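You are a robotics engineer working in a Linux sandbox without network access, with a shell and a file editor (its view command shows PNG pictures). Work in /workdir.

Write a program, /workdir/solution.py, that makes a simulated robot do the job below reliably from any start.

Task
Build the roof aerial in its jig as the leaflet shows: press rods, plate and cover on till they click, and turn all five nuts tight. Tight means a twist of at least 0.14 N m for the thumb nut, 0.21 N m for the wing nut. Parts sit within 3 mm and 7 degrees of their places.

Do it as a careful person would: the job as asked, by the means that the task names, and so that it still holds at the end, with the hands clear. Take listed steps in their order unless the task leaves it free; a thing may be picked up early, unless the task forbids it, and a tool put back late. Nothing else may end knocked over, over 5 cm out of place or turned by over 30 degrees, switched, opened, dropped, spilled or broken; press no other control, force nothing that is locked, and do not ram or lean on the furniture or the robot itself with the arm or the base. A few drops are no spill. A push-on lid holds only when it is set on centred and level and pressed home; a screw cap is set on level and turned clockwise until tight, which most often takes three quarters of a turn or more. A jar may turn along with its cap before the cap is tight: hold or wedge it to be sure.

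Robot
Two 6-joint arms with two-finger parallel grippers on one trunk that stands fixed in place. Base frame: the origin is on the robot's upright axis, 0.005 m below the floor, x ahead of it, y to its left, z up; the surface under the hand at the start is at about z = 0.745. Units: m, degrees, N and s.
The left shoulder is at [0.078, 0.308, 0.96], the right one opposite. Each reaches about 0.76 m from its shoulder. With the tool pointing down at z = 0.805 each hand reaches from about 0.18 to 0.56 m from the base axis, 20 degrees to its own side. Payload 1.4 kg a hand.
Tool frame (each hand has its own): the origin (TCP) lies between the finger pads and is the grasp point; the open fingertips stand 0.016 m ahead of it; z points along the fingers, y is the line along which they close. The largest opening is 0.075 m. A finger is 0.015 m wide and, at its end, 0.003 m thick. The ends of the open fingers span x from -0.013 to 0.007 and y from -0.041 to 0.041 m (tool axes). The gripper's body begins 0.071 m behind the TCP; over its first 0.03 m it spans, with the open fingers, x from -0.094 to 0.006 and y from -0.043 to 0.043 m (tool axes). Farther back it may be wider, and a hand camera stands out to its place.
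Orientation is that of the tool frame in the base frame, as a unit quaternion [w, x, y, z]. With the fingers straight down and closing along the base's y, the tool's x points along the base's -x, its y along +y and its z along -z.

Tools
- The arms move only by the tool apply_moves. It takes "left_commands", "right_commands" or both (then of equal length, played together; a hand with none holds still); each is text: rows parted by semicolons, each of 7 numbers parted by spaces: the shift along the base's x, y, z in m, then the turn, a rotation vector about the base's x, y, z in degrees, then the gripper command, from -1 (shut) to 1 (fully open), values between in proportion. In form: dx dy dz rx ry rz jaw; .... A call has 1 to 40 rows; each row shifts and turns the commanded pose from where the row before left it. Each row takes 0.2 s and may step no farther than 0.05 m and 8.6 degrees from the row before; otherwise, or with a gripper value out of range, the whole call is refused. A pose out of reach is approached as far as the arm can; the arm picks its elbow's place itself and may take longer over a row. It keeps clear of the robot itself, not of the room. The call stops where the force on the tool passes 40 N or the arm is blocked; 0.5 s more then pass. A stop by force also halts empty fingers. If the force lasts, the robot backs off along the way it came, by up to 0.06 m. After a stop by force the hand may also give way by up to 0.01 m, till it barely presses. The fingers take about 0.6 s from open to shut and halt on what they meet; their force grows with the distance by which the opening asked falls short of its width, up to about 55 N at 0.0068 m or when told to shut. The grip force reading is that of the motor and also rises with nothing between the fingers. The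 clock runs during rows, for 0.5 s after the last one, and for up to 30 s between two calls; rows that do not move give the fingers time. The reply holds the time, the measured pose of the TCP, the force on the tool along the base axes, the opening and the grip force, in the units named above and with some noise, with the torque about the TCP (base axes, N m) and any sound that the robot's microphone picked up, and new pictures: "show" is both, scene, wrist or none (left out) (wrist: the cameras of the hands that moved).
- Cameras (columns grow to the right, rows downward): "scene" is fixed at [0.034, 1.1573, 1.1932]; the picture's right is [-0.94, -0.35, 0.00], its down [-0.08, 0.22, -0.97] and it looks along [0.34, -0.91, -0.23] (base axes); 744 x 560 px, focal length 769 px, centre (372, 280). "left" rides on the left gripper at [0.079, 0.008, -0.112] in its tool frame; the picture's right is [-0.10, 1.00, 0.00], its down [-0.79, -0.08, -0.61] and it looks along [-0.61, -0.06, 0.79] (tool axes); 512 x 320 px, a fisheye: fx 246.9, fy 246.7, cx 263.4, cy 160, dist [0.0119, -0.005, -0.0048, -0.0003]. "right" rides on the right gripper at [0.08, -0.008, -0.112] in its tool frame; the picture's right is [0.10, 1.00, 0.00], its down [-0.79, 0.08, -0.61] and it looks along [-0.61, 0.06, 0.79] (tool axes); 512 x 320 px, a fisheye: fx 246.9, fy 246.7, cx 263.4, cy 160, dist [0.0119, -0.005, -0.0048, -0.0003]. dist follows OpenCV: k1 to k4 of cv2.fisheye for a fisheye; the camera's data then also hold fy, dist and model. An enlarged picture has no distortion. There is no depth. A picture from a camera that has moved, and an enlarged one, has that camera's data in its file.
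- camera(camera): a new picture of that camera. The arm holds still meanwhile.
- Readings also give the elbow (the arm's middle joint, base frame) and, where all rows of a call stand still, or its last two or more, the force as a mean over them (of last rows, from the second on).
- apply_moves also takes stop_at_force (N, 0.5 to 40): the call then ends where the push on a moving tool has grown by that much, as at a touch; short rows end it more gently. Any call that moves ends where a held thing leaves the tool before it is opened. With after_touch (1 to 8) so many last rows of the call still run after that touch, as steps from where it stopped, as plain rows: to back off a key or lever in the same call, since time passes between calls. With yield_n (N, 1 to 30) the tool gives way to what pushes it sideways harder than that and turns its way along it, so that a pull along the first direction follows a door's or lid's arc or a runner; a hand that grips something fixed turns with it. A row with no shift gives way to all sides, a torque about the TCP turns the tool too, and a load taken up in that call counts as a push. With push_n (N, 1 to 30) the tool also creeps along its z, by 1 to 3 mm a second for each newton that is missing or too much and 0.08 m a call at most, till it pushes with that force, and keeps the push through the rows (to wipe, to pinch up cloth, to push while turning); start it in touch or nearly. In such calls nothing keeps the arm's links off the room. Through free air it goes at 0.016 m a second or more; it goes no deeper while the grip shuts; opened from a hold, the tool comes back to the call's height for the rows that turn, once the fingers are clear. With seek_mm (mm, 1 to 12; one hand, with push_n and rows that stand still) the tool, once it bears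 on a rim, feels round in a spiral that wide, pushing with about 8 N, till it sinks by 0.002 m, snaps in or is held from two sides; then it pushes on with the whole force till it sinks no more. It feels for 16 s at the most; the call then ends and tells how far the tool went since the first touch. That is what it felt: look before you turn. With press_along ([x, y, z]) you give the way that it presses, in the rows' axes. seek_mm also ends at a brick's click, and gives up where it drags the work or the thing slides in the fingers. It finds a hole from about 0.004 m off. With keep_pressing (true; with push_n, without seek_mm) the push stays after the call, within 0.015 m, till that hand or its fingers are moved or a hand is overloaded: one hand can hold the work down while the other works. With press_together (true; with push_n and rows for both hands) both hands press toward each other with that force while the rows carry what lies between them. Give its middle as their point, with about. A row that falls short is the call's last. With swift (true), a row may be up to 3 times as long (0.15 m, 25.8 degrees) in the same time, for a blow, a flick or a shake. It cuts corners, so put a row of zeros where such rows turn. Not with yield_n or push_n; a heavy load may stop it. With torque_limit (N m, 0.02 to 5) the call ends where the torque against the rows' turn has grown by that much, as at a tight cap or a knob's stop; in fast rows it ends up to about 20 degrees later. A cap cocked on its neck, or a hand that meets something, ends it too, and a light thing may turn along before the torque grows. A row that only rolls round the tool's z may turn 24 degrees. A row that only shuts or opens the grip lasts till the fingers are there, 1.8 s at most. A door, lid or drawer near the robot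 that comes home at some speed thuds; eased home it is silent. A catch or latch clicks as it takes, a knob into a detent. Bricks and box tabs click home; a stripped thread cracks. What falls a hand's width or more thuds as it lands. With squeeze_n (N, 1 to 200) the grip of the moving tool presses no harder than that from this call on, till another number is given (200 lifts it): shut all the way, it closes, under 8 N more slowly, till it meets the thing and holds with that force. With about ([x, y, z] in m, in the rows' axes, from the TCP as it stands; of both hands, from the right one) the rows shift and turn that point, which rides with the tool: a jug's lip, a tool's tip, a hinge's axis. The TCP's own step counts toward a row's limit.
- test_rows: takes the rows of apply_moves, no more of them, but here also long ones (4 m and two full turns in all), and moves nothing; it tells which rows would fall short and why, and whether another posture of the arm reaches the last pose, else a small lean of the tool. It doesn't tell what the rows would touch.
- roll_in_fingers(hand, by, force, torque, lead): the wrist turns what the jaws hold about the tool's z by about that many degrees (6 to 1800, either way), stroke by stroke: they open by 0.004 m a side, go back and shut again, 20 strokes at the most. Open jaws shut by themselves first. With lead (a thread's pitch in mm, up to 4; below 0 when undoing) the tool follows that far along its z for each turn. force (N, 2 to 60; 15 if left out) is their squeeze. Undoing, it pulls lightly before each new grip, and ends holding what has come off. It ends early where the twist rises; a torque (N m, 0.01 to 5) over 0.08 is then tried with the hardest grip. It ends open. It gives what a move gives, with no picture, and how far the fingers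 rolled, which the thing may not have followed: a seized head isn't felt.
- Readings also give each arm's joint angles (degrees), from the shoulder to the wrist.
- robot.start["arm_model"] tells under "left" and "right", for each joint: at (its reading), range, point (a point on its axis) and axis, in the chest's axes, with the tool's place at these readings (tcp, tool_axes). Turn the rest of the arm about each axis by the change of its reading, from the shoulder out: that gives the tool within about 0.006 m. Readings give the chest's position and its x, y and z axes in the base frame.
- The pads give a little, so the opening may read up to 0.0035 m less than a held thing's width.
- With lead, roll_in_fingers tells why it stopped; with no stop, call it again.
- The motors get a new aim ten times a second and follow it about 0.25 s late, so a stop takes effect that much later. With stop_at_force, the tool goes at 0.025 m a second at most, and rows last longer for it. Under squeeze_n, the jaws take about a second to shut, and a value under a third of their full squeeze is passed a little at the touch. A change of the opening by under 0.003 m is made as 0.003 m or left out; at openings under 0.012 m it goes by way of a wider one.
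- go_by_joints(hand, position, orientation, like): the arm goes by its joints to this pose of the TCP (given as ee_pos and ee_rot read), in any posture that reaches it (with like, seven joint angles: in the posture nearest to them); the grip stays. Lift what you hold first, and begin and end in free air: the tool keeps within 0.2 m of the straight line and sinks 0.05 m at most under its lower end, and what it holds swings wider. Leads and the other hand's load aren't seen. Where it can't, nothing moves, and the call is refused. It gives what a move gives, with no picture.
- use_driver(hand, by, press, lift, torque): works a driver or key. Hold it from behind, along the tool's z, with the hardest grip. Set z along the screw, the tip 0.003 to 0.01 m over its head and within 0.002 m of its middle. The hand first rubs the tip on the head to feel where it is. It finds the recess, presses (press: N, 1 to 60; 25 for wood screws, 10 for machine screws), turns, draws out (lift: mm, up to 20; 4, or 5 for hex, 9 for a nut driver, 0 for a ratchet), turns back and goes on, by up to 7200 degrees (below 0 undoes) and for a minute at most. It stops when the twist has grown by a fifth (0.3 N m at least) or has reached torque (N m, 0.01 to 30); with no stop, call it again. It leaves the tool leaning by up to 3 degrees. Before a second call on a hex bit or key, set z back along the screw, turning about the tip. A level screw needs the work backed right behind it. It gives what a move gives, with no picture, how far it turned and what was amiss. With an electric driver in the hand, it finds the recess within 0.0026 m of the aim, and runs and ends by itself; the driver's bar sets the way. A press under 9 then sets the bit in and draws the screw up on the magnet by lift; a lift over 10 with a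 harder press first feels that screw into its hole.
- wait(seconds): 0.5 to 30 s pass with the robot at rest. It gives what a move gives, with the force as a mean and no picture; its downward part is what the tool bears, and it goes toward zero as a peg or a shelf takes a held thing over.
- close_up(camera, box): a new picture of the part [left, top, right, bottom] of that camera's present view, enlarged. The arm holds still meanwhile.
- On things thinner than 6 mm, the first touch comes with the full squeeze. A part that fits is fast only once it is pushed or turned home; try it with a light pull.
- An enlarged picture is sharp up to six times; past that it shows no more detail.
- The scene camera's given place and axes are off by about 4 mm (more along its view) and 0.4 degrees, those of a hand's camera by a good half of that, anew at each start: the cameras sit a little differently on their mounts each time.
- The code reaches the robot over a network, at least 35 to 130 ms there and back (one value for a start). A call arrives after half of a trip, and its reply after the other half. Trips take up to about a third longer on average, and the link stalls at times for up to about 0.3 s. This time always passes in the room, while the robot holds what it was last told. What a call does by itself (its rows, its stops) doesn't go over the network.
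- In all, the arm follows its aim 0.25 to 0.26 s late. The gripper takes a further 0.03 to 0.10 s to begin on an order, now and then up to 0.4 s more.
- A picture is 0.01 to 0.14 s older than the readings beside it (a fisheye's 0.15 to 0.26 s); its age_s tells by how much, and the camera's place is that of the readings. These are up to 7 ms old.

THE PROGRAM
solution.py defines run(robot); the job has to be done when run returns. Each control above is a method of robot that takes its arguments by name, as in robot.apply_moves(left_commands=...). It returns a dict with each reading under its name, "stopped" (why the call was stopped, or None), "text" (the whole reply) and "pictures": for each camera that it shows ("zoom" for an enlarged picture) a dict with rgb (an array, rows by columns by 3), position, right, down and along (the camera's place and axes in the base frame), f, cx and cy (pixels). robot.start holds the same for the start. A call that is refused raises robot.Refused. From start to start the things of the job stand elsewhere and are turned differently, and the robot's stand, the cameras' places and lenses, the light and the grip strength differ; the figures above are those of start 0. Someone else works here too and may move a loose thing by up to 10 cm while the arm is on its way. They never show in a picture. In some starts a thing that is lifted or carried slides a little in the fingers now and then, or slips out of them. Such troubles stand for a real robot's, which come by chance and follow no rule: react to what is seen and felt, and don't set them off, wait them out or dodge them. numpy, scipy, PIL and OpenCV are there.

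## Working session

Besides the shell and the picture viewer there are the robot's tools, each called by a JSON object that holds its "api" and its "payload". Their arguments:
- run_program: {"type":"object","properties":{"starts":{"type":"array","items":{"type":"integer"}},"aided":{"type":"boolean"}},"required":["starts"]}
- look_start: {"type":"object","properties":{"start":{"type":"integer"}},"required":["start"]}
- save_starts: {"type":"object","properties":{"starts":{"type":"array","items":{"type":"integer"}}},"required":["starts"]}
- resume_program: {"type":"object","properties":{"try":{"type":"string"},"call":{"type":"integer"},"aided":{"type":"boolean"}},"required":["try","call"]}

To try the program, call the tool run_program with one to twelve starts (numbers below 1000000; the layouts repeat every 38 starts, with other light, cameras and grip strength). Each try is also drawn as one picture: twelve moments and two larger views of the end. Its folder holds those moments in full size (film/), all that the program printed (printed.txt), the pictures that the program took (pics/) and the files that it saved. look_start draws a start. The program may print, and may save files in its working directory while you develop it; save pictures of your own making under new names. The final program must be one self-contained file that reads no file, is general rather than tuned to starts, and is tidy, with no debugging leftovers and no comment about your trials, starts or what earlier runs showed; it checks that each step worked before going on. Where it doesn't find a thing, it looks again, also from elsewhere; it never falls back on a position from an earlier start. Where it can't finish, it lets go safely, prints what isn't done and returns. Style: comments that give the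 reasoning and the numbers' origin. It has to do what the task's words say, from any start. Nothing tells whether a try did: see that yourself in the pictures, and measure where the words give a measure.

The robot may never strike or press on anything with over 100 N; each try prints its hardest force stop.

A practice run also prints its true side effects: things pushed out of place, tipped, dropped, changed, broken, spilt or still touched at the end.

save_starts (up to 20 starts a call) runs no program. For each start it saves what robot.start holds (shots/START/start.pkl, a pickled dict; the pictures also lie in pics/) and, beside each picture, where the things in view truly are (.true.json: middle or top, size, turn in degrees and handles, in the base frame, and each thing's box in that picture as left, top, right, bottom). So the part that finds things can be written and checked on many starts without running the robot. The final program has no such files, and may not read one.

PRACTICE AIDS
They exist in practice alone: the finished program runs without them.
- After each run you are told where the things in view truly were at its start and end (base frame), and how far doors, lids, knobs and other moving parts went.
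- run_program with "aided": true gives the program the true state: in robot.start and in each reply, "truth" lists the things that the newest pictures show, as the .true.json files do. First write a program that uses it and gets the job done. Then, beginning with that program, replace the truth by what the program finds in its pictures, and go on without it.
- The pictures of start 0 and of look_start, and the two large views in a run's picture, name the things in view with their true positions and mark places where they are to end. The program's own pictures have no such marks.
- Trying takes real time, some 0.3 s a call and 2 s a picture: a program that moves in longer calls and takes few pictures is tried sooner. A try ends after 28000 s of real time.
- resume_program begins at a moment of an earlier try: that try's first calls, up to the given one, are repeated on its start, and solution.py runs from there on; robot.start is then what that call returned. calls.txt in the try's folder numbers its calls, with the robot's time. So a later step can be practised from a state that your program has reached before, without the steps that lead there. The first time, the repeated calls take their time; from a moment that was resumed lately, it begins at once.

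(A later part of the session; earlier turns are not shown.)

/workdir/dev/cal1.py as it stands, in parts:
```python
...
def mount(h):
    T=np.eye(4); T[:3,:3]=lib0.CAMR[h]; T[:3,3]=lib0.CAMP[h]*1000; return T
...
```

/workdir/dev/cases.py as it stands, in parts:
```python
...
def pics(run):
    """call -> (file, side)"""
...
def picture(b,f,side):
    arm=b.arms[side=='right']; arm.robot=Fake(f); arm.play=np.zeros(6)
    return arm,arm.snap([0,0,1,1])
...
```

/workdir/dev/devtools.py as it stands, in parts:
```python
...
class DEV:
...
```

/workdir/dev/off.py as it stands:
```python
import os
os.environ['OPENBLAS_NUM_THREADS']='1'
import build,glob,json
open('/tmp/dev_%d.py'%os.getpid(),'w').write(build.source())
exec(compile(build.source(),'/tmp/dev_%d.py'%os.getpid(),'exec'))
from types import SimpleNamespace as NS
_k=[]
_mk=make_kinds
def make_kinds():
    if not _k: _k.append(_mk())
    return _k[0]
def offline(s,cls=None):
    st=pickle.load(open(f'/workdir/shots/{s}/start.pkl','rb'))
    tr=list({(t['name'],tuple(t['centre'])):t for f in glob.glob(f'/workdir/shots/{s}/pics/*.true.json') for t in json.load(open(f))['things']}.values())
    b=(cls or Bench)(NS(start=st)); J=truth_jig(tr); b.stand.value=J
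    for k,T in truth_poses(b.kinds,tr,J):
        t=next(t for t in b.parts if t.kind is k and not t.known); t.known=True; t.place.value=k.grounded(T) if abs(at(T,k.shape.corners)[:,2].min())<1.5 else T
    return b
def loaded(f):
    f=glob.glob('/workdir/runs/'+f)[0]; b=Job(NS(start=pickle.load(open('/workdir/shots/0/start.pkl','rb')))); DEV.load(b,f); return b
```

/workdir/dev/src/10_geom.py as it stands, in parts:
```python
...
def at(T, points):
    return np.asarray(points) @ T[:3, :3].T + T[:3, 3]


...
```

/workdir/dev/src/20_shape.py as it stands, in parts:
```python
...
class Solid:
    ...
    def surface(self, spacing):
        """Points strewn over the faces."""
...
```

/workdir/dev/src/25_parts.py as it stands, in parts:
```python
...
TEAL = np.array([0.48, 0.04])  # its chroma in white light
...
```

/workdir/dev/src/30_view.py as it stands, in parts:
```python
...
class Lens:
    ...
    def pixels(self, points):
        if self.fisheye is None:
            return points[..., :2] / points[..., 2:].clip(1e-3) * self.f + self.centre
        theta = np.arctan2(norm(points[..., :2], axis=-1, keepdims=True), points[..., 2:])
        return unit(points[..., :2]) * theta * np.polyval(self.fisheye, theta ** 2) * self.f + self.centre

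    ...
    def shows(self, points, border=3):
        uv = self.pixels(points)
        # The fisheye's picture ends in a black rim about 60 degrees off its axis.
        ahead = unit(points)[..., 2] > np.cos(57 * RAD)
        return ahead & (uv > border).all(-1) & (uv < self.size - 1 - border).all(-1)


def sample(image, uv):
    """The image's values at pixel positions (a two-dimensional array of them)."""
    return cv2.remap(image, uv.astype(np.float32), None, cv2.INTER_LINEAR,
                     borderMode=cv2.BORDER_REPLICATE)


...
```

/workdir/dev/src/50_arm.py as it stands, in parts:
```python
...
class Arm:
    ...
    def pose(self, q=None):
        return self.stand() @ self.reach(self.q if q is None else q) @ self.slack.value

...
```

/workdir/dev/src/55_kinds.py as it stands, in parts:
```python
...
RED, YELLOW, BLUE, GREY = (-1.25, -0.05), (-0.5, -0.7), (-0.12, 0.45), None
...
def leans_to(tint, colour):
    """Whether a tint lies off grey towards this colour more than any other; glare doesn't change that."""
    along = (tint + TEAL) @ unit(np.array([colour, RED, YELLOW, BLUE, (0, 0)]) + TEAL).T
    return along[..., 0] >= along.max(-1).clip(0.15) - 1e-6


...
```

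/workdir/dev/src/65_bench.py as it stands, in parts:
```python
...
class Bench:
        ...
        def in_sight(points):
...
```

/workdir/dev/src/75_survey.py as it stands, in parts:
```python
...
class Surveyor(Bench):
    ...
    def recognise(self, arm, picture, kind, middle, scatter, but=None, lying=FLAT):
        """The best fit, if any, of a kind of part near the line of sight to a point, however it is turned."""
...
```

```bash
cd /workdir/dev; cat src/80_handle* src/90_job* src/85_build*
```

```text
# ----------------------------------------------------------------------------
# Taking parts up and letting them go
# ----------------------------------------------------------------------------

class Handler(Surveyor):
    def lose(self, thing, why):
        if thing.holder:
            self.let_go(thing)
        thing.known, self.lost = False, thing
        raise Mishap(why)

    def find_again(self, arm, thing):
        if not self.spot_again(arm, thing):
            self.lose(thing, "it has moved")

    def pick(self, thing, move):
        arm, grip = move.arm, move.grip
        planner = Planner(self, thing)
        back = shift(0, 0, -STANDOFF)
        P = thing.pose()
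        opening, _ = planner.opening(arm, P, grip)
        self.tried += [P @ grip.T] + [move.target @ grip.T] * int(move.final)
        # If the aerial hides the part from over the grip, it is measured against the jig from elsewhere.
        hidden = (self.screened(arm, P @ grip.T @ back, thing.middle(), thing) > 0.3 and thing.kind.is_round
                  and self.aim_camera(thing.middle(), 210, [arm], thing))
        for _ in range(3):
            before = P @ grip.T
            if hidden:
                self.sight_jig(arm, thing.middle(), 80)
            else:
                arm.opening = opening
                self.travel(arm, before @ back)
            self.find_again(arm, thing)
            P = thing.kind.nearest(thing.pose(), P)
            thing.place.reset(thing.place.estimate() @ (inv(thing.pose()) @ P), about(0, 0))
            change = as_six(inv(before) @ P @ grip.T)
            if (norm(change[3:]) > 20 or norm(change[:3]) > 25
                    or self.clearance(P @ grip.T, opening, planner.cloud, -99) < -1.5):
                raise Mishap("it lies otherwise than it seemed")
            if hidden or norm(change[:2]) < 6:
                break
        if hidden:
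            arm.opening = opening
            self.travel(arm, P @ grip.T @ back)
            self.sight_jig(arm, thing.middle(), 80)
            P = thing.pose()
        # A picture tells a part's distance least well, so after a miss the fingers go deeper.
        T = P @ grip.T
        T = shift(0, 0, -np.clip(at(T, hand_points(round(opening)))[:, 2].min(), 0, 1.5 * min(thing.misses, 3))) @ T
        arm.glide(T @ shift(0, 0, -14))
        arm.settle(T @ shift(0, 0, -14), (arm.opening - grip.width) / 2 - 1.5, 3)
        arm.glide(T, pace=7)
        arm.settle(T, 1.3, 1.0, tries=3)
        arm.jaws(0)
        DEV.say("   gap", arm.gap, grip.width, arm.reply[arm.side + "_grasp_force"])  #dev
        thing.misses = thing.misses + 1 if arm.gap < EMPTY else 0
        if not arm.grips(grip):
            arm.jaws(grip.width + 10)
            arm.glide(T @ back)
            thing.place.loosen(thing.level_spread(STRAY))
            raise Mishap("the fingers missed it")
        # Closing, the fingers draw the part to their middle and square it up.
        hold = inv(arm.pose()) @ P
        hold[1, 3] -= at(hold @ grip.T, Z * 10)[1]
        thing.holder, arm.held, arm.grip = arm, thing, grip
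        if thing.kind.propped:
            self.rests = np.r_[self.rests, at(P, thing.shape.cloud[::5])]
        thing.place.reset(hold, covariance([1, 0.5, 1, 1.5, 2, 1.5], inv(hold) @ shift(0, 0, 10)))
        self.lift(arm)
        self.measure_hold(thing)

    def lift(self, arm):
        """Draws the hand and what it holds away from all else."""
        T = arm.pose(arm.goal)
        way = self.way_out(T, arm.gap if arm.held else arm.opening, self.cloud(), arm.held)
        if not way:
            self.let_go(arm.held, 3)
            self.lift(arm)
            raise Mishap("held like this, it can't be drawn out")
        first, last = way
        DEV.say("   lift", first, last)  #dev
        if norm(first) > 4:
            # In one go, the soft arm would cut the corner.
            arm.glide(shift(*first) @ T)
        arm.glide(shift(*first) @ T, shift(*last) @ T)

    def push_out(self, thing):
        """Pushes a part that no grip reaches into the open, with the shut fingers."""
        arm, T, way = Planner(self, thing).next_push()
        DEV.say("push", arm.side, as_six(T), way)  #dev
        arm.opening = 0
        self.travel(arm, T @ shift(0, 0, -15))
        self.sight_jig(arm, thing.middle(), 80)
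        arm.glide(T, pace=7, touching=True)
        arm.glide(shift(*way) @ T, pace=5, touching=True)
        thing.place.reset(shift(*way - 4 * unit(way)) @ thing.pose(), 4 * thing.level_spread(STRAY))
        self.lift(arm)
        self.find_again(arm, thing)

    def let_go(self, thing, side=5):
        arm = thing.holder
        thing.place.reset(arm.tool() @ thing.place.estimate(), about(0.5, 1))
        thing.holder = arm.held = None
        arm.jaws(arm.gap + 1.5 + 2 * side)

    def set_down(self, thing, target):
        """Puts the held part on the mat; if it leans a little, it rocks upright."""
        arm, kind = thing.holder, thing.kind

        def tool(height):
            return shift(0, 0, height) @ target @ inv(thing.place.value)

        self.travel(arm, tool(25))
        sure = self.measure_hold(thing)
        arm.glide(tool(6))
        if sure:
            arm.glide(tool(0), touching=True)
            arm.settle(tool(0), 4, 0.8, tries=2)
        DEV.rel("down", thing, target)  #dev
        self.let_go(thing)
        lean = angle(Z, target[2, :3])
        rocked = turn(unit(np.cross(Z, target[2, :3])) * lean * (lean < 80))
        thing.place.reset(kind.grounded(target @ rocked), about(0, 0))
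        thing.place.loosen(thing.level_spread(STRAY))
        arm.glide(arm.pose(arm.goal) @ shift(0, 0, -12), shift(0, 0, 12) @ arm.pose(arm.goal) @ shift(0, 0, -STANDOFF))
        self.find_again(arm, thing)



# ----------------------------------------------------------------------------
# The job
# ----------------------------------------------------------------------------

class Job(Screwer):
    def loose(self, step):
        return [t for t in self.parts if t.kind.name == step.kind and t.known and not t.fitted]

    def seats(self, step):
        """The poses in which the hand may let go of a step's part."""
        kind = self.kinds[step.kind]
        seat = shift(0, 0, step.entry - 3 if step.finish == "screw" else 2) @ step.seat
        return [seat @ turn(Z * a) for a in range(0, 360, 15 if kind.is_round else 360 // kind.order)]

    def clear_away(self, thing, coming, step):
        """Moves a part aside now if, after the coming steps, it would be harder to get at."""
        for _ in range(3):
            planner = Planner(self, thing, self.seats(step), coming)
            later, _ = planner.next_move()
            # What lies under the aerial is also hard to see.
            above = planner.cloud[planner.cloud[:, 2] > BOOM_TOP + 2]
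            later += 1.5 * (norm((above - thing.middle())[:, :2], axis=1).min() < 20)
            now, move = planner.next_move(early=True) if later > 3 else (np.inf, None)
            if not now < later - 0.3:
                break
            self.pick(thing, move)
            self.set_down(thing, move.target)

    def make_room(self, steps):
        """Sees to the loose parts near the first of these steps, before its part roofs them over."""
        roof = KDTree(at(steps[0].seat, self.kinds[steps[0].kind].shape.cloud)[:, :2])
        for k, step in {step.kind: (k, step) for k, step in enumerate(steps) if step.kind != steps[0].kind}.values():
            for thing in self.loose(step):
                if not thing.handy and roof.query(thing.middle()[:2])[0] < 130:
                    self.clear_away(thing, steps[:k], step)
                    thing.handy = True

    def fetch(self, step):
        """Gets a part for the step into a grip that can seat it; returns it and its seat."""
        things, seats = self.loose(step), self.seats(step)
        # One that lies askew on the seat is in the way of any other.
        things = [t for t in things if (self.misfit(t, step.seat)[:2] < 20).all()] or things
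        for attempt in range(8):
            plans = [(Planner(self, thing, seats).next_move(), thing) for thing in things]
            (_, move), thing = min(plans, key=lambda plan: plan[0][0])
            if not move and attempt % 2:
                self.push_out(thing)
                continue
            if not move:
                # Before it is pushed about, it is made sure how it lies.
                self.find_again(self.view_afresh(thing), thing)
                continue
            self.pick(thing, move)
            if move.final:
                return thing, step.seat @ turn(Z * bearing((inv(step.seat) @ move.target)[:3, 0]))
            self.set_down(thing, move.target)
            things = [thing]
        raise Mishap("it doesn't come to lie handily")

    def is_on(self, thing, step):
        """Whether a part has got past the top of its stud or the boom."""
        most = [3, step.entry - 2 if step.finish == "screw" else 4.5, 8]
        return thing.threaded or (self.misfit(thing, step.seat) < most).all()

    def do_step(self, step):
        # What two presses don't get home has caught on something, and is set on anew.
        thing = next((t for t in self.loose(step) if self.is_on(t, step) and (t.presses < 2 or self.latched())), None)
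        if not thing:
            thing, seat = self.fetch(step)
            thing.presses = 0
            self.heard.clear()
            self.insert(thing, seat, step)
            self.withdraw(thing.holder, thing, seat)
            if not self.is_on(thing, step) and not self.latched():
                raise Mishap("it sits askew")
        if step.finish == "press" and not self.latched():
            thing.presses += 1
            self.withdraw(self.press(thing), thing, step.seat)
            if not self.latched():
                raise Mishap("it hasn't clicked")
        if step.finish == "screw":
            self.screw(thing, step.seat)
        thing.fitted = True
        self.heard.clear()
        DEV.say("DONE", step.kind, self.misfit(thing, step.seat))  #dev

    def empty_hands(self):
        """Puts down what a hand still holds, or notes where it fell."""
        for arm in self.arms:
            thing = arm.held
            if thing and arm.gap < EMPTY:
                self.lose(thing, "it has fallen")
            if thing:
                self.set_down(thing, Planner(self, thing).nearest_spot())

    def take_step(self, steps):
        """Does the first of these steps, starting over after each mishap."""
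        step, self.tried, self.eyes = steps[0], [], []
        for _ in range(20):
            try:
                self.empty_hands()
                if not self.surveyed:
                    self.search()
                    self.surveyed = True
                if self.lost:
                    self.search(self.lost.kind, self.lost)
                    self.lost = None
                if not self.loose(step):
                    self.search(self.kinds[step.kind])
                if not self.loose(step):
                    raise GiveUp(f"the {step.kind} isn't to be found")
                self.make_room(steps)
                return self.do_step(step)
            except Mishap as mishap:
                print(f"At the {step.kind}: {mishap}.")
                DEV.say("MISHAP", mishap)  #dev
        raise GiveUp(f"the {step.kind} went wrong again and again")

    def lower_here(self, arm):
        """The last resort for a part that can't be carried off: it is lowered onto what is beneath."""
        if arm.held:
            points, cloud = at(arm.held.pose(), arm.held.shape.cloud), self.cloud()
            beneath = cloud[KDTree(points[:, :2]).query(cloud[:, :2])[0] < 10, 2].max(initial=0)
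            arm.glide(shift(0, 0, min(beneath + 3 - points[:, 2].min(), 0)) @ arm.pose(), touching=True)
            self.let_go(arm.held)
            self.lift(arm)

    def leave(self):
        """Puts down what the hands hold, and takes them clear."""
        for action in [self.empty_hands] * 2 + [functools.partial(act, arm) for act in (self.lower_here, self.park)
                                                for arm in self.arms]:
            try:
                action()
            except (GiveUp, Mishap, self.robot.Refused) as why:
                print(f"On leaving: {why}.")


def run(robot):
    job, steps = Job(robot), list(STEPS)
    try:
        job.find_jig()
        while steps:
            job.take_step(steps)
            steps.pop(0)
        print("The aerial is built.")
    except (GiveUp, Mishap, robot.Refused) as why:
        print(f"Stopping: {why}. Not done:", ", ".join(step.kind for step in steps))
    job.leave()


# ----------------------------------------------------------------------------
# Fitting the parts
# ----------------------------------------------------------------------------

# Where to aim after a part has caught on its stud's top: the same again, then round about.
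RETRIES = [0 * X] * 3 + [level(a) * (0.8 + a / 1500) for a in range(0, 1200, 137)]


class Builder(Handler):
    def sight_seat(self, arm, thing, seat):
        """Measures the aerial and the part in the same picture, so that the arm's errors drop out."""
        points = np.r_[at(thing.pose(), thing.shape.corners), [seat[:3, 3] + Y * 55 * s for s in SIDES]]
        picture = self.close_up(arm, points)
        near = [t for t in self.parts if t.fitted and t is not thing and abs(t.middle() - seat[:3, 3])[1] < 60]
        landmarks = [self.jig] + sorted(near, key=lambda t: abs(t.shape.radius - 50))[:2]
        self.unseen = 0 if any([self.measure(arm, picture, t) for t in landmarks]) else self.unseen + 1
        if self.unseen > 8:
            raise GiveUp("the aerial isn't in its jig any more")
        return self.measure(arm, picture, thing)

    def insert(self, thing, seat, step):
        """Brings the held part over its seat, and down as far as it goes by itself."""
        arm, entry = thing.holder, step.entry
        # A nut slides down to where the thread begins.
        lowest = entry - 5 if step.finish == "screw" else 1

        def tool(offset):
            return shift(*offset) @ seat @ inv(thing.place.value)

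        def sight():
            if not (arm.grips(arm.grip) and (self.sight_seat(arm, thing, seat) or self.measure_hold(thing))):
                raise Mishap("it has shifted in the fingers")
            q = arm.angles(tool(Z * entry))
            if (q < LOWEST).any() or (q > HIGHEST).any():
                raise Mishap("held like this, it can't be set on straight")

        def height():
            return (thing.pose() - seat)[2, 3]

        def sink(offset, heights):
            # Once the part is past its entry, it is only friction that stops the arm short.
            for way in (heights, [heights[-1] - 1.5]):
                arm.bear_down([tool(offset + Z * h) for h in [*way, way[-1]]],
                              [0] * len(way) + [1.5], thing.place.value[:3, 3])
                DEV.rel("sink %.0f" % way[-1], thing, seat)  #dev
                if not heights[-1] + 2.8 < height() < entry - 1:
                    break
            return height() < heights[-1] + 2.8

        self.travel(arm, tool(Z * max(entry + 16, 32)))
        sight()
        for attempt, offset in enumerate(RETRIES):
            arm.glide(tool(offset + Z * (entry + 4)))
            sight()
            DEV.rel("seen", thing, seat)  #dev
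            arm.settle(tool(offset + Z * (entry + 2.5)), 0.45, 1.3, [thing.place.value[:3, 3]], tries=5)
            # Short rows, as the joints break loose one after another and a long one would swerve.
            if sink(offset, entry + np.array([1.7, 0.9, 0.1, -0.8, -2, -3.5, -5])):
                if entry - 5 <= lowest or sink(offset, np.linspace(entry - 5, lowest, int(entry / 4) + 1)[1:]):
                    return
            arm.glide(shift(0, 0, max(entry + 7 - height(), 7)) @ arm.pose(), touching=True)
            if attempt > 1 and self.clearance(tool(Z * (lowest + 3)), arm.gap, self.cloud()) < 0:
                raise Mishap("held like this, the fingers are in its way")
        raise Mishap("it doesn't go on")

    def misfit(self, thing, seat):
        """How far a part is beside and above its seat, and how far turned; round ones may only tilt."""
        P = thing.pose()
        off = thing.middle() - at(seat, thing.shape.middle)
        turned = angle(P[:3, 2], Z) if thing.kind.is_round else norm(rotvec(inv(thing.kind.nearest(seat, P)) @ P))
        return np.array([norm(off[:2]), abs(off[2]), turned])

    def confirm(self, arm, thing, seat):
        """Measures a part on the aerial, from elsewhere if it doesn't show from here."""
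        thing.place.loosen(thing.level_spread([0.7, 0.7, 3, 2, 2, 2]))
        if not self.sight_seat(arm, thing, seat):
            views = (self.aim_camera(thing.middle(), far, [a], thing) for far in (220, 300) for a in self.arms)
            if not any(a and self.sight_seat(a, thing, seat) for a in views):
                self.lose(thing, "it isn't on the aerial")
        DEV.rel("end", thing, seat)  #dev

    def withdraw(self, arm, thing, seat):
        """Takes the hand off a part on the aerial, and measures how that sits."""
        if thing.holder:
            self.let_go(thing)
        self.lift(arm)
        self.confirm(arm, thing, seat)

    def latched(self):
        return [sound for sound in self.heard if sound in ("snap", "click", "pop")][-1:] in (["snap"], ["click"])

    def press(self, thing):
        """Presses on the middle of a part with the shut fingers, harder and harder till it clicks."""
        top = at(thing.pose(), Z * thing.shape.boxes[0, 1, 2])
        cloud, options = self.cloud(), []
        cloud = cloud[(cloud[:, 2] > top[2] + 3) | (norm(cloud - top, axis=1) > 25)]
        # The hand leans a little, so that it is known which corner of the fingertips bears.
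        for arm, yaw, lean in itertools.product(self.arms, range(0, 360, 15), (-30, -18, -8, 8, 18, 30)):
            corner = np.array([6.5 if lean < 0 else -5, 0, FINGERTIP])
            T = shift(*top) @ turn(Z * yaw) @ turn(Y * (180 + lean)) @ shift(*-corner)
            options.append((self.reach_cost(arm, T) + self.reach_cost(arm, shift(0, 0, 30) @ T)
                            + (lean / 40) ** 2, arm, T, corner))
        for cost, arm, T, corner in sorted(options, key=lambda option: option[0]):
            if np.isfinite(cost) and min(self.clearance(T, 0, cloud), self.elbow_room(arm, T, cloud)) > 3:
                break
        else:
            raise GiveUp("no finger reaches the " + thing.kind.name)
        arm.opening = 0
        self.travel(arm, shift(0, 0, 16) @ T)
        self.sight_seat(arm, thing, thing.pose())
        arm.glide(shift(0, 0, 5) @ T)
        arm.settle(shift(0, 0, 5) @ T, 1.2, 3, [corner], tries=3)
        arm.glide(T, touching=True)
        arm.bear_down([shift(0, 0, -2) @ T] * 2, [2, 4], corner)
        T = arm.pose()
        # Push fits take up to about 25 N; a call stops by itself at 40 N.
        for force in range(10, 38, 3):
            if not arm.bear_down([T], [force], corner) or self.latched():
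                break
        DEV.say("   pressed", force, self.heard, at(arm.pose(), corner) - top, arm.reply[arm.side + "_wrist_force"])  #dev
        if not arm.adrift:
            arm.bear_down([T] * 3, [force * 0.6, force * 0.3, 0], corner)
        arm.glide(shift(0, 0, 10) @ T, touching=True)
        return arm
```

```bash
cd /workdir/dev; cat src/70_plan*; cat s.sh w.sh t64.py; ls ../runs | tail -20
```

```text
# ----------------------------------------------------------------------------
# Choosing arms and grips. A part that lies on its side or too far off is first
# set down on the mat, once or twice, till one grip suits both it and its seat.
# ----------------------------------------------------------------------------

STANDOFF = 38  # mm short of a grip, from where the camera sees the part past the fingers
Move = namedtuple("Move", "arm grip target final")


class Planner:
    """Plans for one part. The parts of the coming steps count as standing in their seats."""

    def __init__(self, bench, thing, seats=(), coming=()):
        self.bench, self.thing, self.seats, self.coming = bench, thing, list(seats), coming
        self.cloud = np.vstack([bench.cloud(but=thing)] + [at(s.seat, bench.kinds[s.kind].shape.cloud) for s in coming])
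        self.grips = list(thing.kind.grips)

    def opening(self, arm, P, grip):
        """How wide to open round the part at pose P, and a cost for how tight it is there."""
        bench, T = self.bench, P @ grip.T
        corners = at(P, self.thing.shape.corners)
        # Past the mat's edge a part lies lower, and so may the fingers.
        floor = min(0, at(P, self.thing.shape.middle)[2] - 8) if corners[:, 2].min() < -2 else 0
        cloud = self.cloud[norm(self.cloud - T[:3, 3], axis=1) < 230]
        back = T @ shift(0, 0, -STANDOFF)
        spare = min(bench.elbow_room(arm, W, self.cloud) for W in (T, back))
        if spare > 0:
            shut = bench.clearance(T, grip.width, cloud, floor)
            if shut > 0 and bench.clearance(back, grip.width + 14, cloud, floor) > 3:
                for side, cost in ((7, 0), (4.5, 0.15), (3, 0.5)):
                    room = min(shut, bench.clearance(T, grip.width + 2 * side, cloud, floor))
                    if room > (0 if side == 3 else min(shut - 0.3, 1.5)):
                        cost += 0.5 * np.exp(-room / 1.5) + np.exp(-spare / 8)
                        return min(grip.width + 2 * side, WIDEST), cost
        return grip.width + 6, np.inf

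    def pick_cost(self, arm, grip):
        """A cost for how tight it is to grip the part where it lies, infinite if it couldn't be drawn away."""
        P = self.thing.pose()
        cost = self.opening(arm, P, grip)[1]
        free = np.isfinite(cost) and self.bench.way_out(P @ grip.T, grip.width, self.cloud, self.thing, -0.5)
        return cost if free else np.inf

    def costs(self, poses, allowed=True):
        """By pose of the part, arm and grip: how awkward it is for the arm alone."""
        grips = np.array([g.T for g in self.grips])
        own = np.array([g.cost for g in self.grips])
        table = np.full((len(poses), 2, len(grips)), np.inf, np.float32)
        hands = np.array([at(g.T, hand_points(round(g.width) + 5)) for g in self.grips])
        above = {}
        for row, P in zip(table, poses):
            key = tuple(P[2].round(3))
            if key not in above:
                floor = min(0, at(P, self.thing.shape.corners)[:, 2].min())
                above[key] = np.flatnonzero(((hands @ P[2, :3]).min(1) + P[2, 3] > floor) & allowed)
            T = P @ grips[above[key]]
            raised = shift(0, 0, STANDOFF) @ T @ shift(0, 0, -8)
            lean = np.arccos(-T[:, 2, 2].clip(-1, 1)) / RAD
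            # What has gone wrong once is done a little differently the next time.
            stale = sum(0.5 * np.exp(-(((T - W) / [0.7, 0.7, 0.7, 25]) ** 2).sum((1, 2))) for W in self.bench.tried)
            for cells, arm in zip(row, self.bench.arms):
                cells[above[key]] = (0.5 + stale + own[above[key]] / 2 + (lean / 55) ** 2 + lean / 200
                                     + np.maximum(self.bench.reach_cost(arm, T),
                                                  self.bench.reach_cost(arm, raised)))
        return table.reshape(len(poses), -1)

    def odd_grips(self, draws=300000):
        """Grips that reach the part as it lies, for when none of the usual ones does.

        Some are the usual ones, turned and shifted a little; the others are drawn wholly at random.
        """
        P, kind = self.thing.pose(), self.thing.kind
        random = np.random.default_rng(len(self.bench.eyes))
        varied = []
        for k in random.integers(len(kind.grips), size=draws // 10):
            grip, (yaw, *jitter) = kind.grips[k], random.uniform(-1, 1, 7) * [15 * kind.is_round, 1, 0, 1, 7, 5, 0]
            T = turn(Z * yaw) @ grip.T @ shift(0, 0, 12) @ nudge(np.array(jitter)) @ shift(0, 0, -12)
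            varied.append(Grip(T, grip.width, grip.cost + 0.3 + abs(jitter[3]) / 5))
        T = np.tile(np.eye(4), (draws, 1, 1))
        T[:, :3, :3] = Rotation.random(draws, random).as_matrix()
        on_blade = random.uniform([-5, 0, 7], [4, 0, 13.5], (draws, 3))
        T[:, :3, 3] = random.choice(kind.shape.cloud, draws) - np.einsum("nij,nj->ni", T[:, :3, :3], on_blade)
        T = T[((P @ T)[:, 2, :3] @ PALM.corners.T).min(1) + (P @ T)[:, 2, 3] > 5]
        for arm in self.bench.arms:
            strain = self.bench.reach_cost(arm, P @ [grip.T for grip in varied])
            for grips in (map(kind.closed, itertools.compress(varied, np.isfinite(strain))),
                          map(kind.holding, T[np.isfinite(self.bench.reach_cost(arm, P @ T))][:6000])):
                grips = sorted(filter(None, grips), key=lambda grip: grip.cost)
                yield from itertools.islice((g for g in grips if np.isfinite(self.pick_cost(arm, g))), 60)

    def spots(self, odd_rests=()):
        """Poses in which the part may be let go on the mat, and for each the one it then takes."""
        bench, kind = self.bench, self.thing.kind
        pitch, corner = 5, -MAT - 150
        cells = np.mgrid[corner[0]:-corner[0]:pitch, corner[1]:-corner[1]:pitch].transpose(1, 2, 0)
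        free = KDTree(np.r_[self.cloud, bench.rests][:, :2]).query(cells)[0]
        free = np.minimum(free, (MAT - abs(cells)).min(2) + 20)
        grid = cells[::2, ::2][(abs(cells[::2, ::2]) < MAT - 20).all(2)]
        # A hand is freest 370 mm from its shoulder, and away from the trunk.
        strain = [(abs(norm(grid - arm.stand()[:2, 3], axis=1) - 370) - 40).clip(0) for arm in bench.arms]
        strain = np.array(strain + [np.maximum(*strain)]) + (300 - at(bench.stand.value, grid @ np.eye(2, 3))[:, 0]).clip(0)
        poses, becomes = [], []
        rests = kind.rests if self.thing.holder or self.thing.pose()[2, 2] < 0.9 else kind.rests[:1]
        for yaw, (k, rest) in itertools.product(range(0, 360, 30), enumerate([*rests, *odd_rests])):
            ground = turn(Z * yaw) @ shift(*-at(rest, kind.shape.middle) * [1, 1, 0])
            outline = thinned(at(ground @ rest, kind.shape.cloud)[:, :2], 10)
            room = free[tuple(((grid[:, None] + outline - corner) / pitch).round().astype(int).T)].min(0)
            chosen = set()
            for merit in np.where(room > 12, room.clip(None, 50) - 0.2 * strain, -np.inf):
                for _ in range(4):
                    chosen |= {merit.argmax()} if np.isfinite(merit.max()) else set()
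                    merit[norm(grid - grid[merit.argmax()], axis=1) < 70] = -np.inf
            for spot, lying in itertools.product(grid[list(chosen)], [rest] + kind.leanings * (k == 0)):
                becomes.append(len(poses) if lying is rest else becomes[-1])
                poses.append(shift(*spot) @ ground @ lying)
        return poses, becomes

    def route(self, spots=(), becomes=(), early=False):
        """The cost and the first move of the cheapest way to a seat.

        If early, that move is made before the coming steps, and so ends on the mat.
        Nearness to other things is slow to check, so that is done only along the way
        that looks cheapest, till one stands up to it.
        """
        thing, count = self.thing, len(self.grips)
        poses = [thing.pose(), *self.seats, *spots]
        first = 1 + len(self.seats)
        table = np.vstack([self.costs(poses[:1]), self.costs(self.seats, np.array([g.fits for g in self.grips]))]
                          + ([self.costs(spots)] if spots else []))
        becomes = np.r_[np.arange(first), np.array(becomes, int) + first]
        for row in np.flatnonzero(becomes != np.arange(len(poses))):
            table[row] += 0.25 + (angle(poses[row][:3, 2], Z) / 40) ** 4
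        for row in range(first, len(poses)):
            table[row] += sum(norm((poses[row] - end)[:2, 3]) for end in poses[:2]) / 3000
        checked = np.zeros(table.shape, bool)
        useful = np.flatnonzero(np.isfinite(table[1:]).any(0))
        if not len(useful):
            return np.inf, None
        table, checked = table[:, useful], checked[:, useful]

        now = Planner(self.bench, thing) if early else self

        def hold(column):
            side, index = divmod(useful[column], count)
            return self.bench.arms[side], self.grips[index]

        for _ in range(2000):
            # togo[k]: the cost from each pose to a seat in at most k moves.
            togo, held = [np.where((np.arange(len(poses)) < first) & (np.arange(len(poses)) > 0), 0, np.inf)], []
            for k in range(4 if spots else 1):
                if early and k == 3:
                    togo[-1][:first] = np.inf
                open_rows = np.isfinite(togo[-1][becomes])
                held.append((table[open_rows] + togo[-1][becomes][open_rows, None].astype(np.float32)).min(0))
                togo.append(np.minimum(togo[-1], (table + held[-1]).min(1)))
                cost, togo[-1][0] = togo[-1][0], np.inf
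            if not np.isfinite(cost):
                break
            row, cells = 0, []
            for after, carrying in zip(togo[-2::-1], held[::-1]):
                columns = np.argsort(table[row] + carrying)[:4]
                cells += [(row, c) for c in columns[::-1]]
                row = (table[:, columns[0]] + after[becomes]).argmin()
                cells.append((row, columns[0]))
                if row < first:
                    break
                row = becomes[row]
            if all(checked[cell] for cell in cells):
                row, column = cells[min(4, len(useful))]
                return cost, Move(*hold(column), poses[row], row < first)
            for row, column in cells:
                if not checked[row, column] and np.isfinite(table[row, column]):
                    arm, grip = hold(column)
                    table[row, column] += self.opening(arm, poses[row], grip)[1] if row else now.pick_cost(arm, grip)
                    if 0 < row < first:
                        # Over its seat, the part has to be in the camera's sight.
                        P = shift(0, 0, 12) @ poses[row]
                        table[row, column] += 4 * self.bench.screened(arm, P @ grip.T, at(P, thing.shape.middle), thing) ** 2
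                checked[row, column] = True
        return np.inf, None

    def nearest_spot(self):
        """The handiest pose on the mat for the part as it is held."""
        arm = self.thing.holder
        grip = Grip(inv(self.thing.place.value), arm.gap + 1, 0)
        self.grips = [grip]
        spots, _ = self.spots()
        # If the fingers reach below it, it has to fall the last bit.
        for height in (0, 4, 8, 16):
            poses = shift(0, 0, height) @ spots
            costs = self.costs(poses)[:, self.bench.arms.index(arm)]
            for k in np.argsort(costs)[:np.isfinite(costs).sum()]:
                if np.isfinite(self.opening(arm, poses[k], grip)[1]):
                    return poses[k]
        raise GiveUp("no room to put down the " + self.thing.kind.name)

    def pushes(self):
        """Shifts by which the part can slide to more open ground, the best first."""
        thing, merits = self.thing, {}
        own, others, ground = at(thing.pose(), thing.shape.cloud), KDTree(self.cloud), KDTree(self.cloud[:, :2])
        least = min(others.query(own)[0].min(), 2)
        for a in range(0, 360, 15):
            for far in range(0, 90, 4):
                moved = own + far * level(a)
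                if far > 4 and (others.query(moved)[0].min() < least or (abs(moved.mean(0)[:2]) > MAT - 20).any()):
                    break
                room = ground.query(moved[:, :2])[0].clip(0, 30)
                strain = min(abs(norm(moved.mean(0)[:2] - arm.stand()[:2, 3]) - 370) for arm in self.bench.arms)
                merits[a, far] = room.mean() + room.min() - (strain / 45) ** 2 - far / 10
        return [far * level(a) for a, far in sorted(merits, key=merits.get, reverse=True)
                if far % 12 == 0 and merits[a, far] > merits[0, 0] + 2]

    def next_push(self):
        """An arm, a pose of its shut fingers behind the part, and the shift that pushes that into the open."""
        bench, own = self.bench, at(self.thing.pose(), self.thing.shape.cloud)
        cloud = self.cloud[norm(self.cloud - self.thing.middle(), axis=1) < 330]
        # The shut fingers just pass between two rods: edge on, in the very middle, and not right down.
        angles = itertools.chain(itertools.product(range(0, 360, 15), range(-45, 46, 15), range(-60, 61, 20), [0]),
                                 itertools.product((0, 180), range(-40, 41, 10), range(-12, 13, 2), (-6, -3, 0, 3, 6)))
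        turns = np.array([shift(0, aside) @ turn(Z * yaw) @ turn(Y * (180 + pitch)) @ turn(X * roll)
                          @ shift(0, 0, -FINGERTIP) for yaw, pitch, roll, aside in angles])
        turns[:, 2, 3] = own[:, 2].min() - (turns[:, 2, :3] @ hand_points(0)[hand_points(0)[:, 2] > 0].T).min(1)
        awkward = 2 * turns[:, 2, 2] + abs(turns[:, 1] @ [0, 0, FINGERTIP, 1]) / 6
        for (share, least), way in itertools.product(((0.3, 1), (0.65, -0.6)), self.pushes()):
            middle, ahead = np.r_[self.thing.middle()[:2], share * min(np.ptp(own[:, 2]), 14)], unit(way)
            astern = (own - middle)[abs((own - middle) @ np.cross(Z, ahead)) < 8] @ ahead
            poses = shift(*middle + ahead * (astern.min(initial=0) - 9)) @ turns
            costs = np.array([bench.reach_cost(arm, poses) + bench.reach_cost(arm, shift(*way) @ poses)
                              for arm in bench.arms]) + awkward
            for side, k in sorted(np.argwhere(np.isfinite(costs)), key=lambda cell: costs[tuple(cell)]):
                arm, T = bench.arms[side], poses[k]
                sweep = [shift(*way * t) @ T for t in (0, 1, 0.5, 0.25, 0.75)] + [T @ shift(0, 0, -15)]
                if (all(bench.clearance(W, 0, points, -1) > least for points in (cloud[::15], cloud) for W in sweep)
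                        and bench.clearance(T, 0, own, -99) > 1
                        and all(bench.elbow_room(arm, W, cloud) > 0 for W in sweep[:2])):
                    return arm, T, way
        raise Mishap("no finger reaches it")

    def next_move(self, early=False):
        cost, move = (np.inf, None) if early else self.route()
        # Two moves cost about 3 at the least.
        if cost > 3.5:
            cost, move = self.route(*self.spots(), early)
            if not move and not self.thing.holder and (early or not self.coming):
                self.grips += Planner(self.bench, self.thing).odd_grips()
                # Some of these can only put the part down the same way up as it lies now.
                as_it_lies = self.thing.kind.grounded(turn(rotvec(self.thing.pose())))
                cost, move = self.route(*self.spots([as_it_lies]), early)
        DEV.plan(self, cost, move)  #dev
        return cost, move

#!/bin/bash
# s.sh RUN...: summary
for r in "$@"; do for d in /workdir/runs/$r*; do f=$d/out.txt; echo "== $(basename $d) done $(grep -c DONE $f) sinks $(grep -c ' seen ' $f) picks $(grep -c '   gap ' $f) unknown $(grep -c 'part .* False' $f) tight-swings $(grep 'swing' $f | grep -vc ' 22$')"
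grep "MISHAP\|!!\|FINISHED\|Error\|GiveUp\|Refused" $f | grep -v "heard: snap'\]\|torque grew" | sed 's/  */ /g' | cut -c1-170; grep DONE $f | tr -d '[]' | awk '$(NF-2)>1.6 || $(NF)>2' ; done; done
#!/bin/bash
# w.sh RUN FROM TO [exclude]: log between calls
awk -v a=$2 -v b=$3 '{n=substr($1,2)+0} /^\[/ && n>=a && n<=b' /workdir/runs/$1/out.txt | grep -v "${4:-zzzz}" | sed 's/ M \[[^]]*\]//; s/  */ /g; s/ [0-9]*s w[0-9]*\]/]/' | cut -c1-190
from cases import *
os.makedirs('/tmp/o',exist_ok=True); DEV.dir='/tmp/o'; DEV.out=open('/dev/null','w')
run,state,name=sys.argv[1:4]; calls=list(map(int,sys.argv[4:]))
b=loaded(run+'/state_'+state+'_*'); P=pics(run); k=b.kinds[name]
for t in b.parts:
    if t.kind is k and not t.fitted: t.known=False
for l in open('/workdir/runs/%s/out.txt'%run):
    m=re.match(r'\[(\d+) .* blob \d+ \[([^]]*)\] (\d+)',l)
    if m and int(m[1]) in calls:
        c=int(m[1]); mid=np.r_[np.array(m[2].split(),float),8]
        arm,pic=picture(b,*P[c]); cam=arm.pose()@arm.mount.value
        t0=time.time(); DEV.calls=c
        for fit in b.make_out(arm,pic,k,mid,6+k.shape.radius/4):
            W=cam@fit.T
            print('   ',c,mid[:2],m[3],'sc %.2f len %d'%(fit.score,fit.length),fit.note,at(W,k.shape.middle),'raw %.2f cov %.2f'%fit.raw,'tilt %.0f'%angle(W[:3,2],Z),'%.1fs'%(time.time()-t0),flush=True)
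044_start2
044_start9
045_start11
045_start17
046_start6
046_start7
047_start43
047_start47
047_start54
047_start57
048_start43
049_start43
050_start40
050_start41
050_start42
050_start48
050_start49
050_start50
050_start55
050_start56
```

```bash
cd /workdir/dev; cat src/30_view* | sed -n 1,125p; cat cases.py t52.py; ./w.sh 050_start42 50 58
```

```text
# ----------------------------------------------------------------------------
# Pictures
# ----------------------------------------------------------------------------

class Lens:
    """Between points in a camera's axes and pixels (their centres at whole numbers)."""

    def __init__(self, picture):
        self.f = np.array([picture["f"], picture.get("fy", picture["f"])])
        self.centre = np.array([picture["cx"], picture["cy"]]) - 0.5
        self.size = np.array(picture["rgb"].shape[1::-1])
        self.fisheye = np.r_[picture["dist"][::-1], 1] if picture.get("model") == "fisheye" else None

    def pixels(self, points):
        if self.fisheye is None:
            return points[..., :2] / points[..., 2:].clip(1e-3) * self.f + self.centre
        theta = np.arctan2(norm(points[..., :2], axis=-1, keepdims=True), points[..., 2:])
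        return unit(points[..., :2]) * theta * np.polyval(self.fisheye, theta ** 2) * self.f + self.centre

    def rays(self, pixels):
        flat = (pixels - self.centre) / self.f
        if self.fisheye is None:
            return unit(np.concatenate([flat, np.ones_like(flat[..., :1])], -1))
        theta = bent = norm(flat, axis=-1, keepdims=True)
        for _ in range(4):
            theta = bent / np.polyval(self.fisheye, theta ** 2)
        return np.concatenate([unit(flat) * np.sin(theta), np.cos(theta)], -1)

    def shows(self, points, border=3):
        uv = self.pixels(points)
        # The fisheye's picture ends in a black rim about 60 degrees off its axis.
        ahead = unit(points)[..., 2] > np.cos(57 * RAD)
        return ahead & (uv > border).all(-1) & (uv < self.size - 1 - border).all(-1)


def sample(image, uv):
    """The image's values at pixel positions (a two-dimensional array of them)."""
    return cv2.remap(image, uv.astype(np.float32), None, cv2.INTER_LINEAR,
                     borderMode=cv2.BORDER_REPLICATE)


class Picture(Lens):
    """A picture with its colour gradients."""

    DIRECTIONS = 12

    def __init__(self, picture):
        super().__init__(picture)
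        self.rgb = np.asarray(picture["rgb"], np.float32)
        # On a log scale an edge is as strong in the shade as in the light.
        self.log = np.log(self.rgb + 25)
        self.dx, self.dy, self.grain = self.gradients(cv2.GaussianBlur(self.log, (0, 0), 0.9))
        self.edge_maps = {}
        # Green over red and blue over green, as logs: a colour cast only shifts them.
        self.chroma = np.diff(np.log(cv2.GaussianBlur(self.rgb, (0, 0), 1) + 6))

    @staticmethod
    def gradients(image):
        dx = cv2.Scharr(image, -1, 1, 0, scale=1 / 32)
        dy = cv2.Scharr(image, -1, 0, 1, scale=1 / 32)
        return dx, dy, max(float(np.median(norm(dx[::3, ::3], axis=2))), 0.004)

    @staticmethod
    def edginess(across, along, grain):
        """From 0 to 1: how clearly squared gradients show an edge of one direction."""
        return across / (across + (5 * grain) ** 2) * (across / (across + along + 1e-12)) ** 3

    def edges_near(self, uv, normals, reach):
        """The clearest edges across each sample: their offsets (px) and clearness."""
        steps = np.arange(-reach, reach + 1)
        tangents = normals[:, ::-1] * [-1, 1]
        line = uv[:, None] + steps[:, None] * normals[:, None]
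        dx, dy = (sum(sample(g, line + k * tangents[:, None]) for k in (-1.5, 0, 1.5)) / 3
                  for g in (self.dx, self.dy))
        nx, ny = normals.T[:, :, None, None]
        across, along = ((dx * nx + dy * ny) ** 2).sum(2), ((dy * nx - dx * ny) ** 2).sum(2)
        size = np.sqrt(across)
        before, here, after = size[:, :-2], size[:, 1:-1], size[:, 2:]
        clear = self.edginess(across, along, self.grain)[:, 1:-1] * ((here >= before) & (here > after))
        offsets = steps[1:-1] + (0.5 * (after - before) / (2 * here - before - after).clip(1e-9)).clip(-1, 1)
        best = np.argsort(-clear, 1)[:, :6]
        return np.take_along_axis(offsets, best, 1), np.take_along_axis(clear, best, 1)

    def edge_map(self, step):
        """Per direction, how near an edge each block of step x step pixels is."""
        if step not in self.edge_maps:
            fine = max(1, step // 2)
            small = cv2.resize(self.log, None, fx=1 / fine, fy=1 / fine, interpolation=cv2.INTER_AREA)
            dx, dy, grain = self.gradients(cv2.GaussianBlur(small, (0, 0), 0.7))
            xx, xy, yy = (dx * dx).sum(2), (dx * dy).sum(2), (dy * dy).sum(2)
            maps = []
            for a in np.arange(self.DIRECTIONS) * np.pi / self.DIRECTIONS:
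                c, s = float(np.cos(a)), float(np.sin(a))
                across = c * c * xx + 2 * c * s * xy + s * s * yy
                m = cv2.dilate(self.edginess(across, xx + yy - across, 1.5 * grain), np.ones((3, 3)))
                m = cv2.resize(m, None, fx=fine / step, fy=fine / step, interpolation=cv2.INTER_AREA)
                # Taking off part of the local mean keeps clutter from matching everything.
                maps.append(m - 0.5 * cv2.blur(m, (11, 11)))
            self.edge_maps[step] = np.array(maps)
        return self.edge_maps[step]

    def shift_scores(self, uv, normals, weights, step, reach):
        """How well the samples meet edges when shifted by up to reach blocks."""
        maps = np.pad(self.edge_map(step), ((0, 0), (2 * reach + 2,) * 2, (2 * reach + 2,) * 2))
        windows = np.lib.stride_tricks.sliding_window_view(maps, (2 * reach + 1,) * 2, (1, 2))
        direction = np.round(np.arctan2(normals[:, 1], normals[:, 0]) / np.pi * self.DIRECTIONS)
        cell = (np.floor((uv + 0.5) / step) + reach + 2).astype(int)
        cell = cell.clip(0, np.array(windows.shape[2:0:-1]) - 1)
        picked = windows[direction.astype(int) % self.DIRECTIONS, cell[:, 1], cell[:, 0]]
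        return np.tensordot(weights.astype(np.float32), picked, 1)

    def trace(self, T, points, tangents):
        """Edge samples of a shape at pose T (camera axes), as the picture shows them.

        Returns their pixels, their normals, and by how many pixels each moves along
        its normal when the shape is nudged in its own axes.
        """
        seen = at(T, points)
        uv = self.pixels(seen)
        slope = np.stack([self.pixels(seen + 0.01 * axis) - uv for axis in T[:3, :3].T], 1) * 100
        normals = unit(np.einsum("nk,nkp->np", tangents, slope))[:, ::-1] * [-1, 1]
        by_shift = np.einsum("np,nkp->nk", normals, slope)
        return uv, normals, np.c_[by_shift, np.cross(points, by_shift) * RAD]

from off import *
from PIL import Image
def pics(run):
    """call -> (file, side)"""
    d='/workdir/runs/'+run; n=3; out={}
    side={}; cur='left'
    for l in open(d+'/out.txt'):
        m=re.match(r'\[(\d+) \S+ \S+\] +(?:swing (left|right))',l)
        if m: side[int(m[1])]=m[2]
    files=sorted(glob.glob(d+'/pics/*.png'),key=lambda f:int(os.path.basename(f).split('_')[0]))
    files=[f for f in files if not os.path.basename(f).startswith('000_')]
    k=0
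    for l in open(d+'/calls.txt'):
        w=l.split()
        if not w[0].isdigit(): continue
        c=int(w[0])
        if w[3] in('close_up','camera') and k<len(files): out[c]=(files[k],cur); k+=1
        cur=side.get(c,cur)
    return out
class Fake:
    def __init__(s,f): s.f=f
    def close_up(s,camera,box=None):
        d=json.load(open(s.f[:-3]+'json')); d['rgb']=np.array(Image.open(s.f).convert('RGB'))
        return dict(text='',pictures={'zoom':d,camera:d})
    camera=close_up
def picture(b,f,side):
    arm=b.arms[side=='right']; arm.robot=Fake(f); arm.play=np.zeros(6)
    return arm,arm.snap([0,0,1,1])
def true_rods(s,b):
    tr=list({(t['name'],tuple(t['centre'])):t for f in glob.glob(f'/workdir/shots/{s}/pics/*.true.json') for t in json.load(open(f))['things']}.values())
    J=truth_jig(tr)
    return [(k,T) for k,T in truth_poses(b.kinds,tr,J) if k.is_rod]
from cases import *
os.makedirs('/tmp/o',exist_ok=True); DEV.dir='/tmp/o'
for f in glob.glob('/tmp/o/*'): os.remove(f)
for run,last in [('042_start18',520),('042_start6',244),('039_start14',450),('041_start13',200),('038_start10',450)]:
    if sys.argv[1:] and run not in sys.argv: continue
    b=loaded(run+'/state_s*'); P=pics(run); s=int(run.split('start')[1])
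    for k,T in true_rods(s,b):
        m=at(T,k.shape.middle)
        if m[1]<480: continue
        t=min(b.parts,key=lambda t:norm(t.middle()-m)); print(run,k.name,m,angle(T[:3,2],Z).round()); n=0
        for c,(f,side) in P.items():
            if c>last or c<15 or 'zoom' not in f: continue
            arm,pic=picture(b,f,side); cam=arm.pose()@arm.mount.value
            if not pic.shows(at(inv(cam),[m]),130).all(): continue
            n+=1
            if n>9: break
            sight=m-cam[:3,3]; mid=cam[:3,3]+sight*(8-cam[2,3])/sight[2]+np.r_[np.random.default_rng(c).normal(size=2)*3,0]
            t0=time.time(); fits=b.recognise(arm,pic,k,mid,4+k.shape.radius/8,t,ASKEW); DEV.calls=c
            for fit in fits:
                W=cam@fit.T; DEV.show(fit,run)
                print('   ',c,'sc %.2f len %d'%(fit.score,fit.length),fit.note,'err',at(W,k.shape.middle)-m,'tilt %.0f'%angle(W[:3,2],Z),'%.1fs'%(time.time()-t0))
[50] fit 33 l jig sc 0.83 len 510 d [-1. -0.8 -0.3] [-0. 0. -0.] sur 1.42
[52] blob 34 [-148. 455.] 0 None [('long rod', 0.17, 263, 0, 0), ('medium rod', 0.12, 305)]
[53] blob 35 [-79. 378.] 0 None [('long rod', 0.74, 271, 91, 69), ('medium rod', 0.19, 256), ('short rod', 0.19, 343)]
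[54] blob 36 [-81. 454.] 53 None [('medium rod', 0.53, 277, 36, 56), ('wing nut', 0.44, 189), ('strap', 0.42, 466)]
[55] blob 37 [-100. 456.] 53 None [('medium rod', 0.53, 276, 37, 64), ('wing nut', 0.47, 184), ('strap', 0.47, 466)]
[55] aim right [-130. -110. 62.] -0.19 [ 14.9 13.2 99.4 69. -1.2 -21. ] 0.0
[55] swing left 1 22
[57] swing right 1 22
```

```bash
cd /workdir/dev; grep -n "TEAL\b" src/* | head; grep -n "def rod_shape" -A14 src/25*; ls ../runs/050_start42/state*; cat > t70.py <<'E'
from cases import *
os.makedirs('/tmp/o',exist_ok=True); DEV.dir='/tmp/o'; DEV.out=open('/dev/null','w')
run='050_start42'
b=loaded(run+'/state_s*'); P=pics(run); k=b.kinds['medium rod']
for c in (54,55,132,133):
    arm,pic=picture(b,*P[c]); cam=arm.pose()@arm.mount.value
    for fit in b.recognise(arm,pic,k,np.array([-85,455,8.]),12):
        pts=at(fit.T,k.shape.solids[0].surface(2)); seen=pic.shows(pts)&fit.in_sight(pts)
        uv=pic.pixels(pts[seen][None]); t=sample(pic.chroma,uv)[0]-arm.mat+TEAL; rgb=sample(pic.rgb,uv)[0]
        print(c,P[c],fit.score,fit.note,arm.mat)
        o=np.argsort(rgb.sum(1))
        for i in o[::len(o)//12]: print('   ',rgb[i].round(),t[i].round(2), leans_to(t[i]-TEAL,YELLOW))
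        break
    if c==55: break
E
python t70.py
```

```text
src/25_parts.py:14:TEAL = np.array([0.48, 0.04])  # its chroma in white light
src/50_arm.py:137:        self.mat = TEAL
src/55_kinds.py:15:    along = (tint + TEAL) @ unit(np.array([colour, RED, YELLOW, BLUE, (0, 0)]) + TEAL).T
66:def rod_shape(half):
67-    solids = [box(8, 13.8, (12, 26), bevel=1), tube((0, 0, 6), (0, 0, 12), 2.5, weight=0.3),
68-              tube((0, 8 - half, 19.5), (0, half - 8, 19.5), 4, weight=0.15)]
69-    for s in SIDES:
70-        solids += [box(8, (9.3 * s, 13.8 * s), (0, 12), bevel=0.5),
71-                   tube((0, (half - 7.7) * s, 19.5), (0, half * s, 19.5), 4.2, bevel=0.5)]
72-    return Shape(solids)
73-
74-
75-def plate_shape():
76-    solids = [box(25, 46, (12, 17), bevel=0.7)]
77-    for s in SIDES:
78-        solids += [box((18.8 * s, 21.2 * s), 42, (17, 22.4), bevel=0.7, weight=0.4),
79-                   box(20, (9.3 * s, 13.8 * s), (0, 12), weight=0),
80-                   *stud(0, 21 * s, 17, 34, 2.5)]
../runs/050_start42/state_k0_261.pkl
../runs/050_start42/state_k1_309.pkl
../runs/050_start42/state_k2_343.pkl
../runs/050_start42/state_k3_411.pkl
../runs/050_start42/state_s_226.pkl
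../runs/050_start42/state_x_436.pkl
54 ('/workdir/runs/050_start42/pics/066_zoom.png', 'left') 0.5282818933101354 (37, 58) [ 0.4 -0. ]
    [67. 60. 25.] [-0.1 -0.7] True
    [128. 112.  62.] [-0.1 -0.5] True
    [145. 124.  67.] [-0.1 -0.5] True
    [150. 123.  87.] [-0.1 -0.3] True
    [147. 147. 117.] [ 0.  -0.2] True
    [231. 222. 209.] [ 0. -0.] False
    [248. 246. 218.] [ 0.  -0.1] False
    [249. 243. 224.] [ 0. -0.] False
    [249. 243. 225.] [ 0. -0.] False
    [249. 244. 225.] [ 0. -0.] False
    [249. 244. 226.] [ 0. -0.] False
    [250. 245. 225.] [ 0. -0.] False
    [248. 243. 236.] [0. 0.] False
55 ('/workdir/runs/050_start42/pics/067_zoom.png', 'left') 0.532114151968321 (38, 69) [ 0.4 -0. ]
    [63. 57. 23.] [-0.1 -0.7] True
    [120. 106.  43.] [-0.1 -0.7] True
    [142. 119.  57.] [-0.1 -0.6] True
    [152. 124.  57.] [-0.2 -0.7] True
    [156. 134.  85.] [-0.1 -0.3] True
    [241. 225. 149.] [-0.  -0.3] True
    [239. 238. 203.] [ 0.  -0.1] False
    [240. 235. 210.] [ 0.  -0.1] False
    [239. 235. 212.] [ 0. -0.] False
    [242. 237. 209.] [ 0.  -0.1] False
    [240. 235. 213.] [ 0. -0.] False
    [240. 235. 213.] [ 0. -0.] False
    [242. 237. 216.] [ 0. -0.] False
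```

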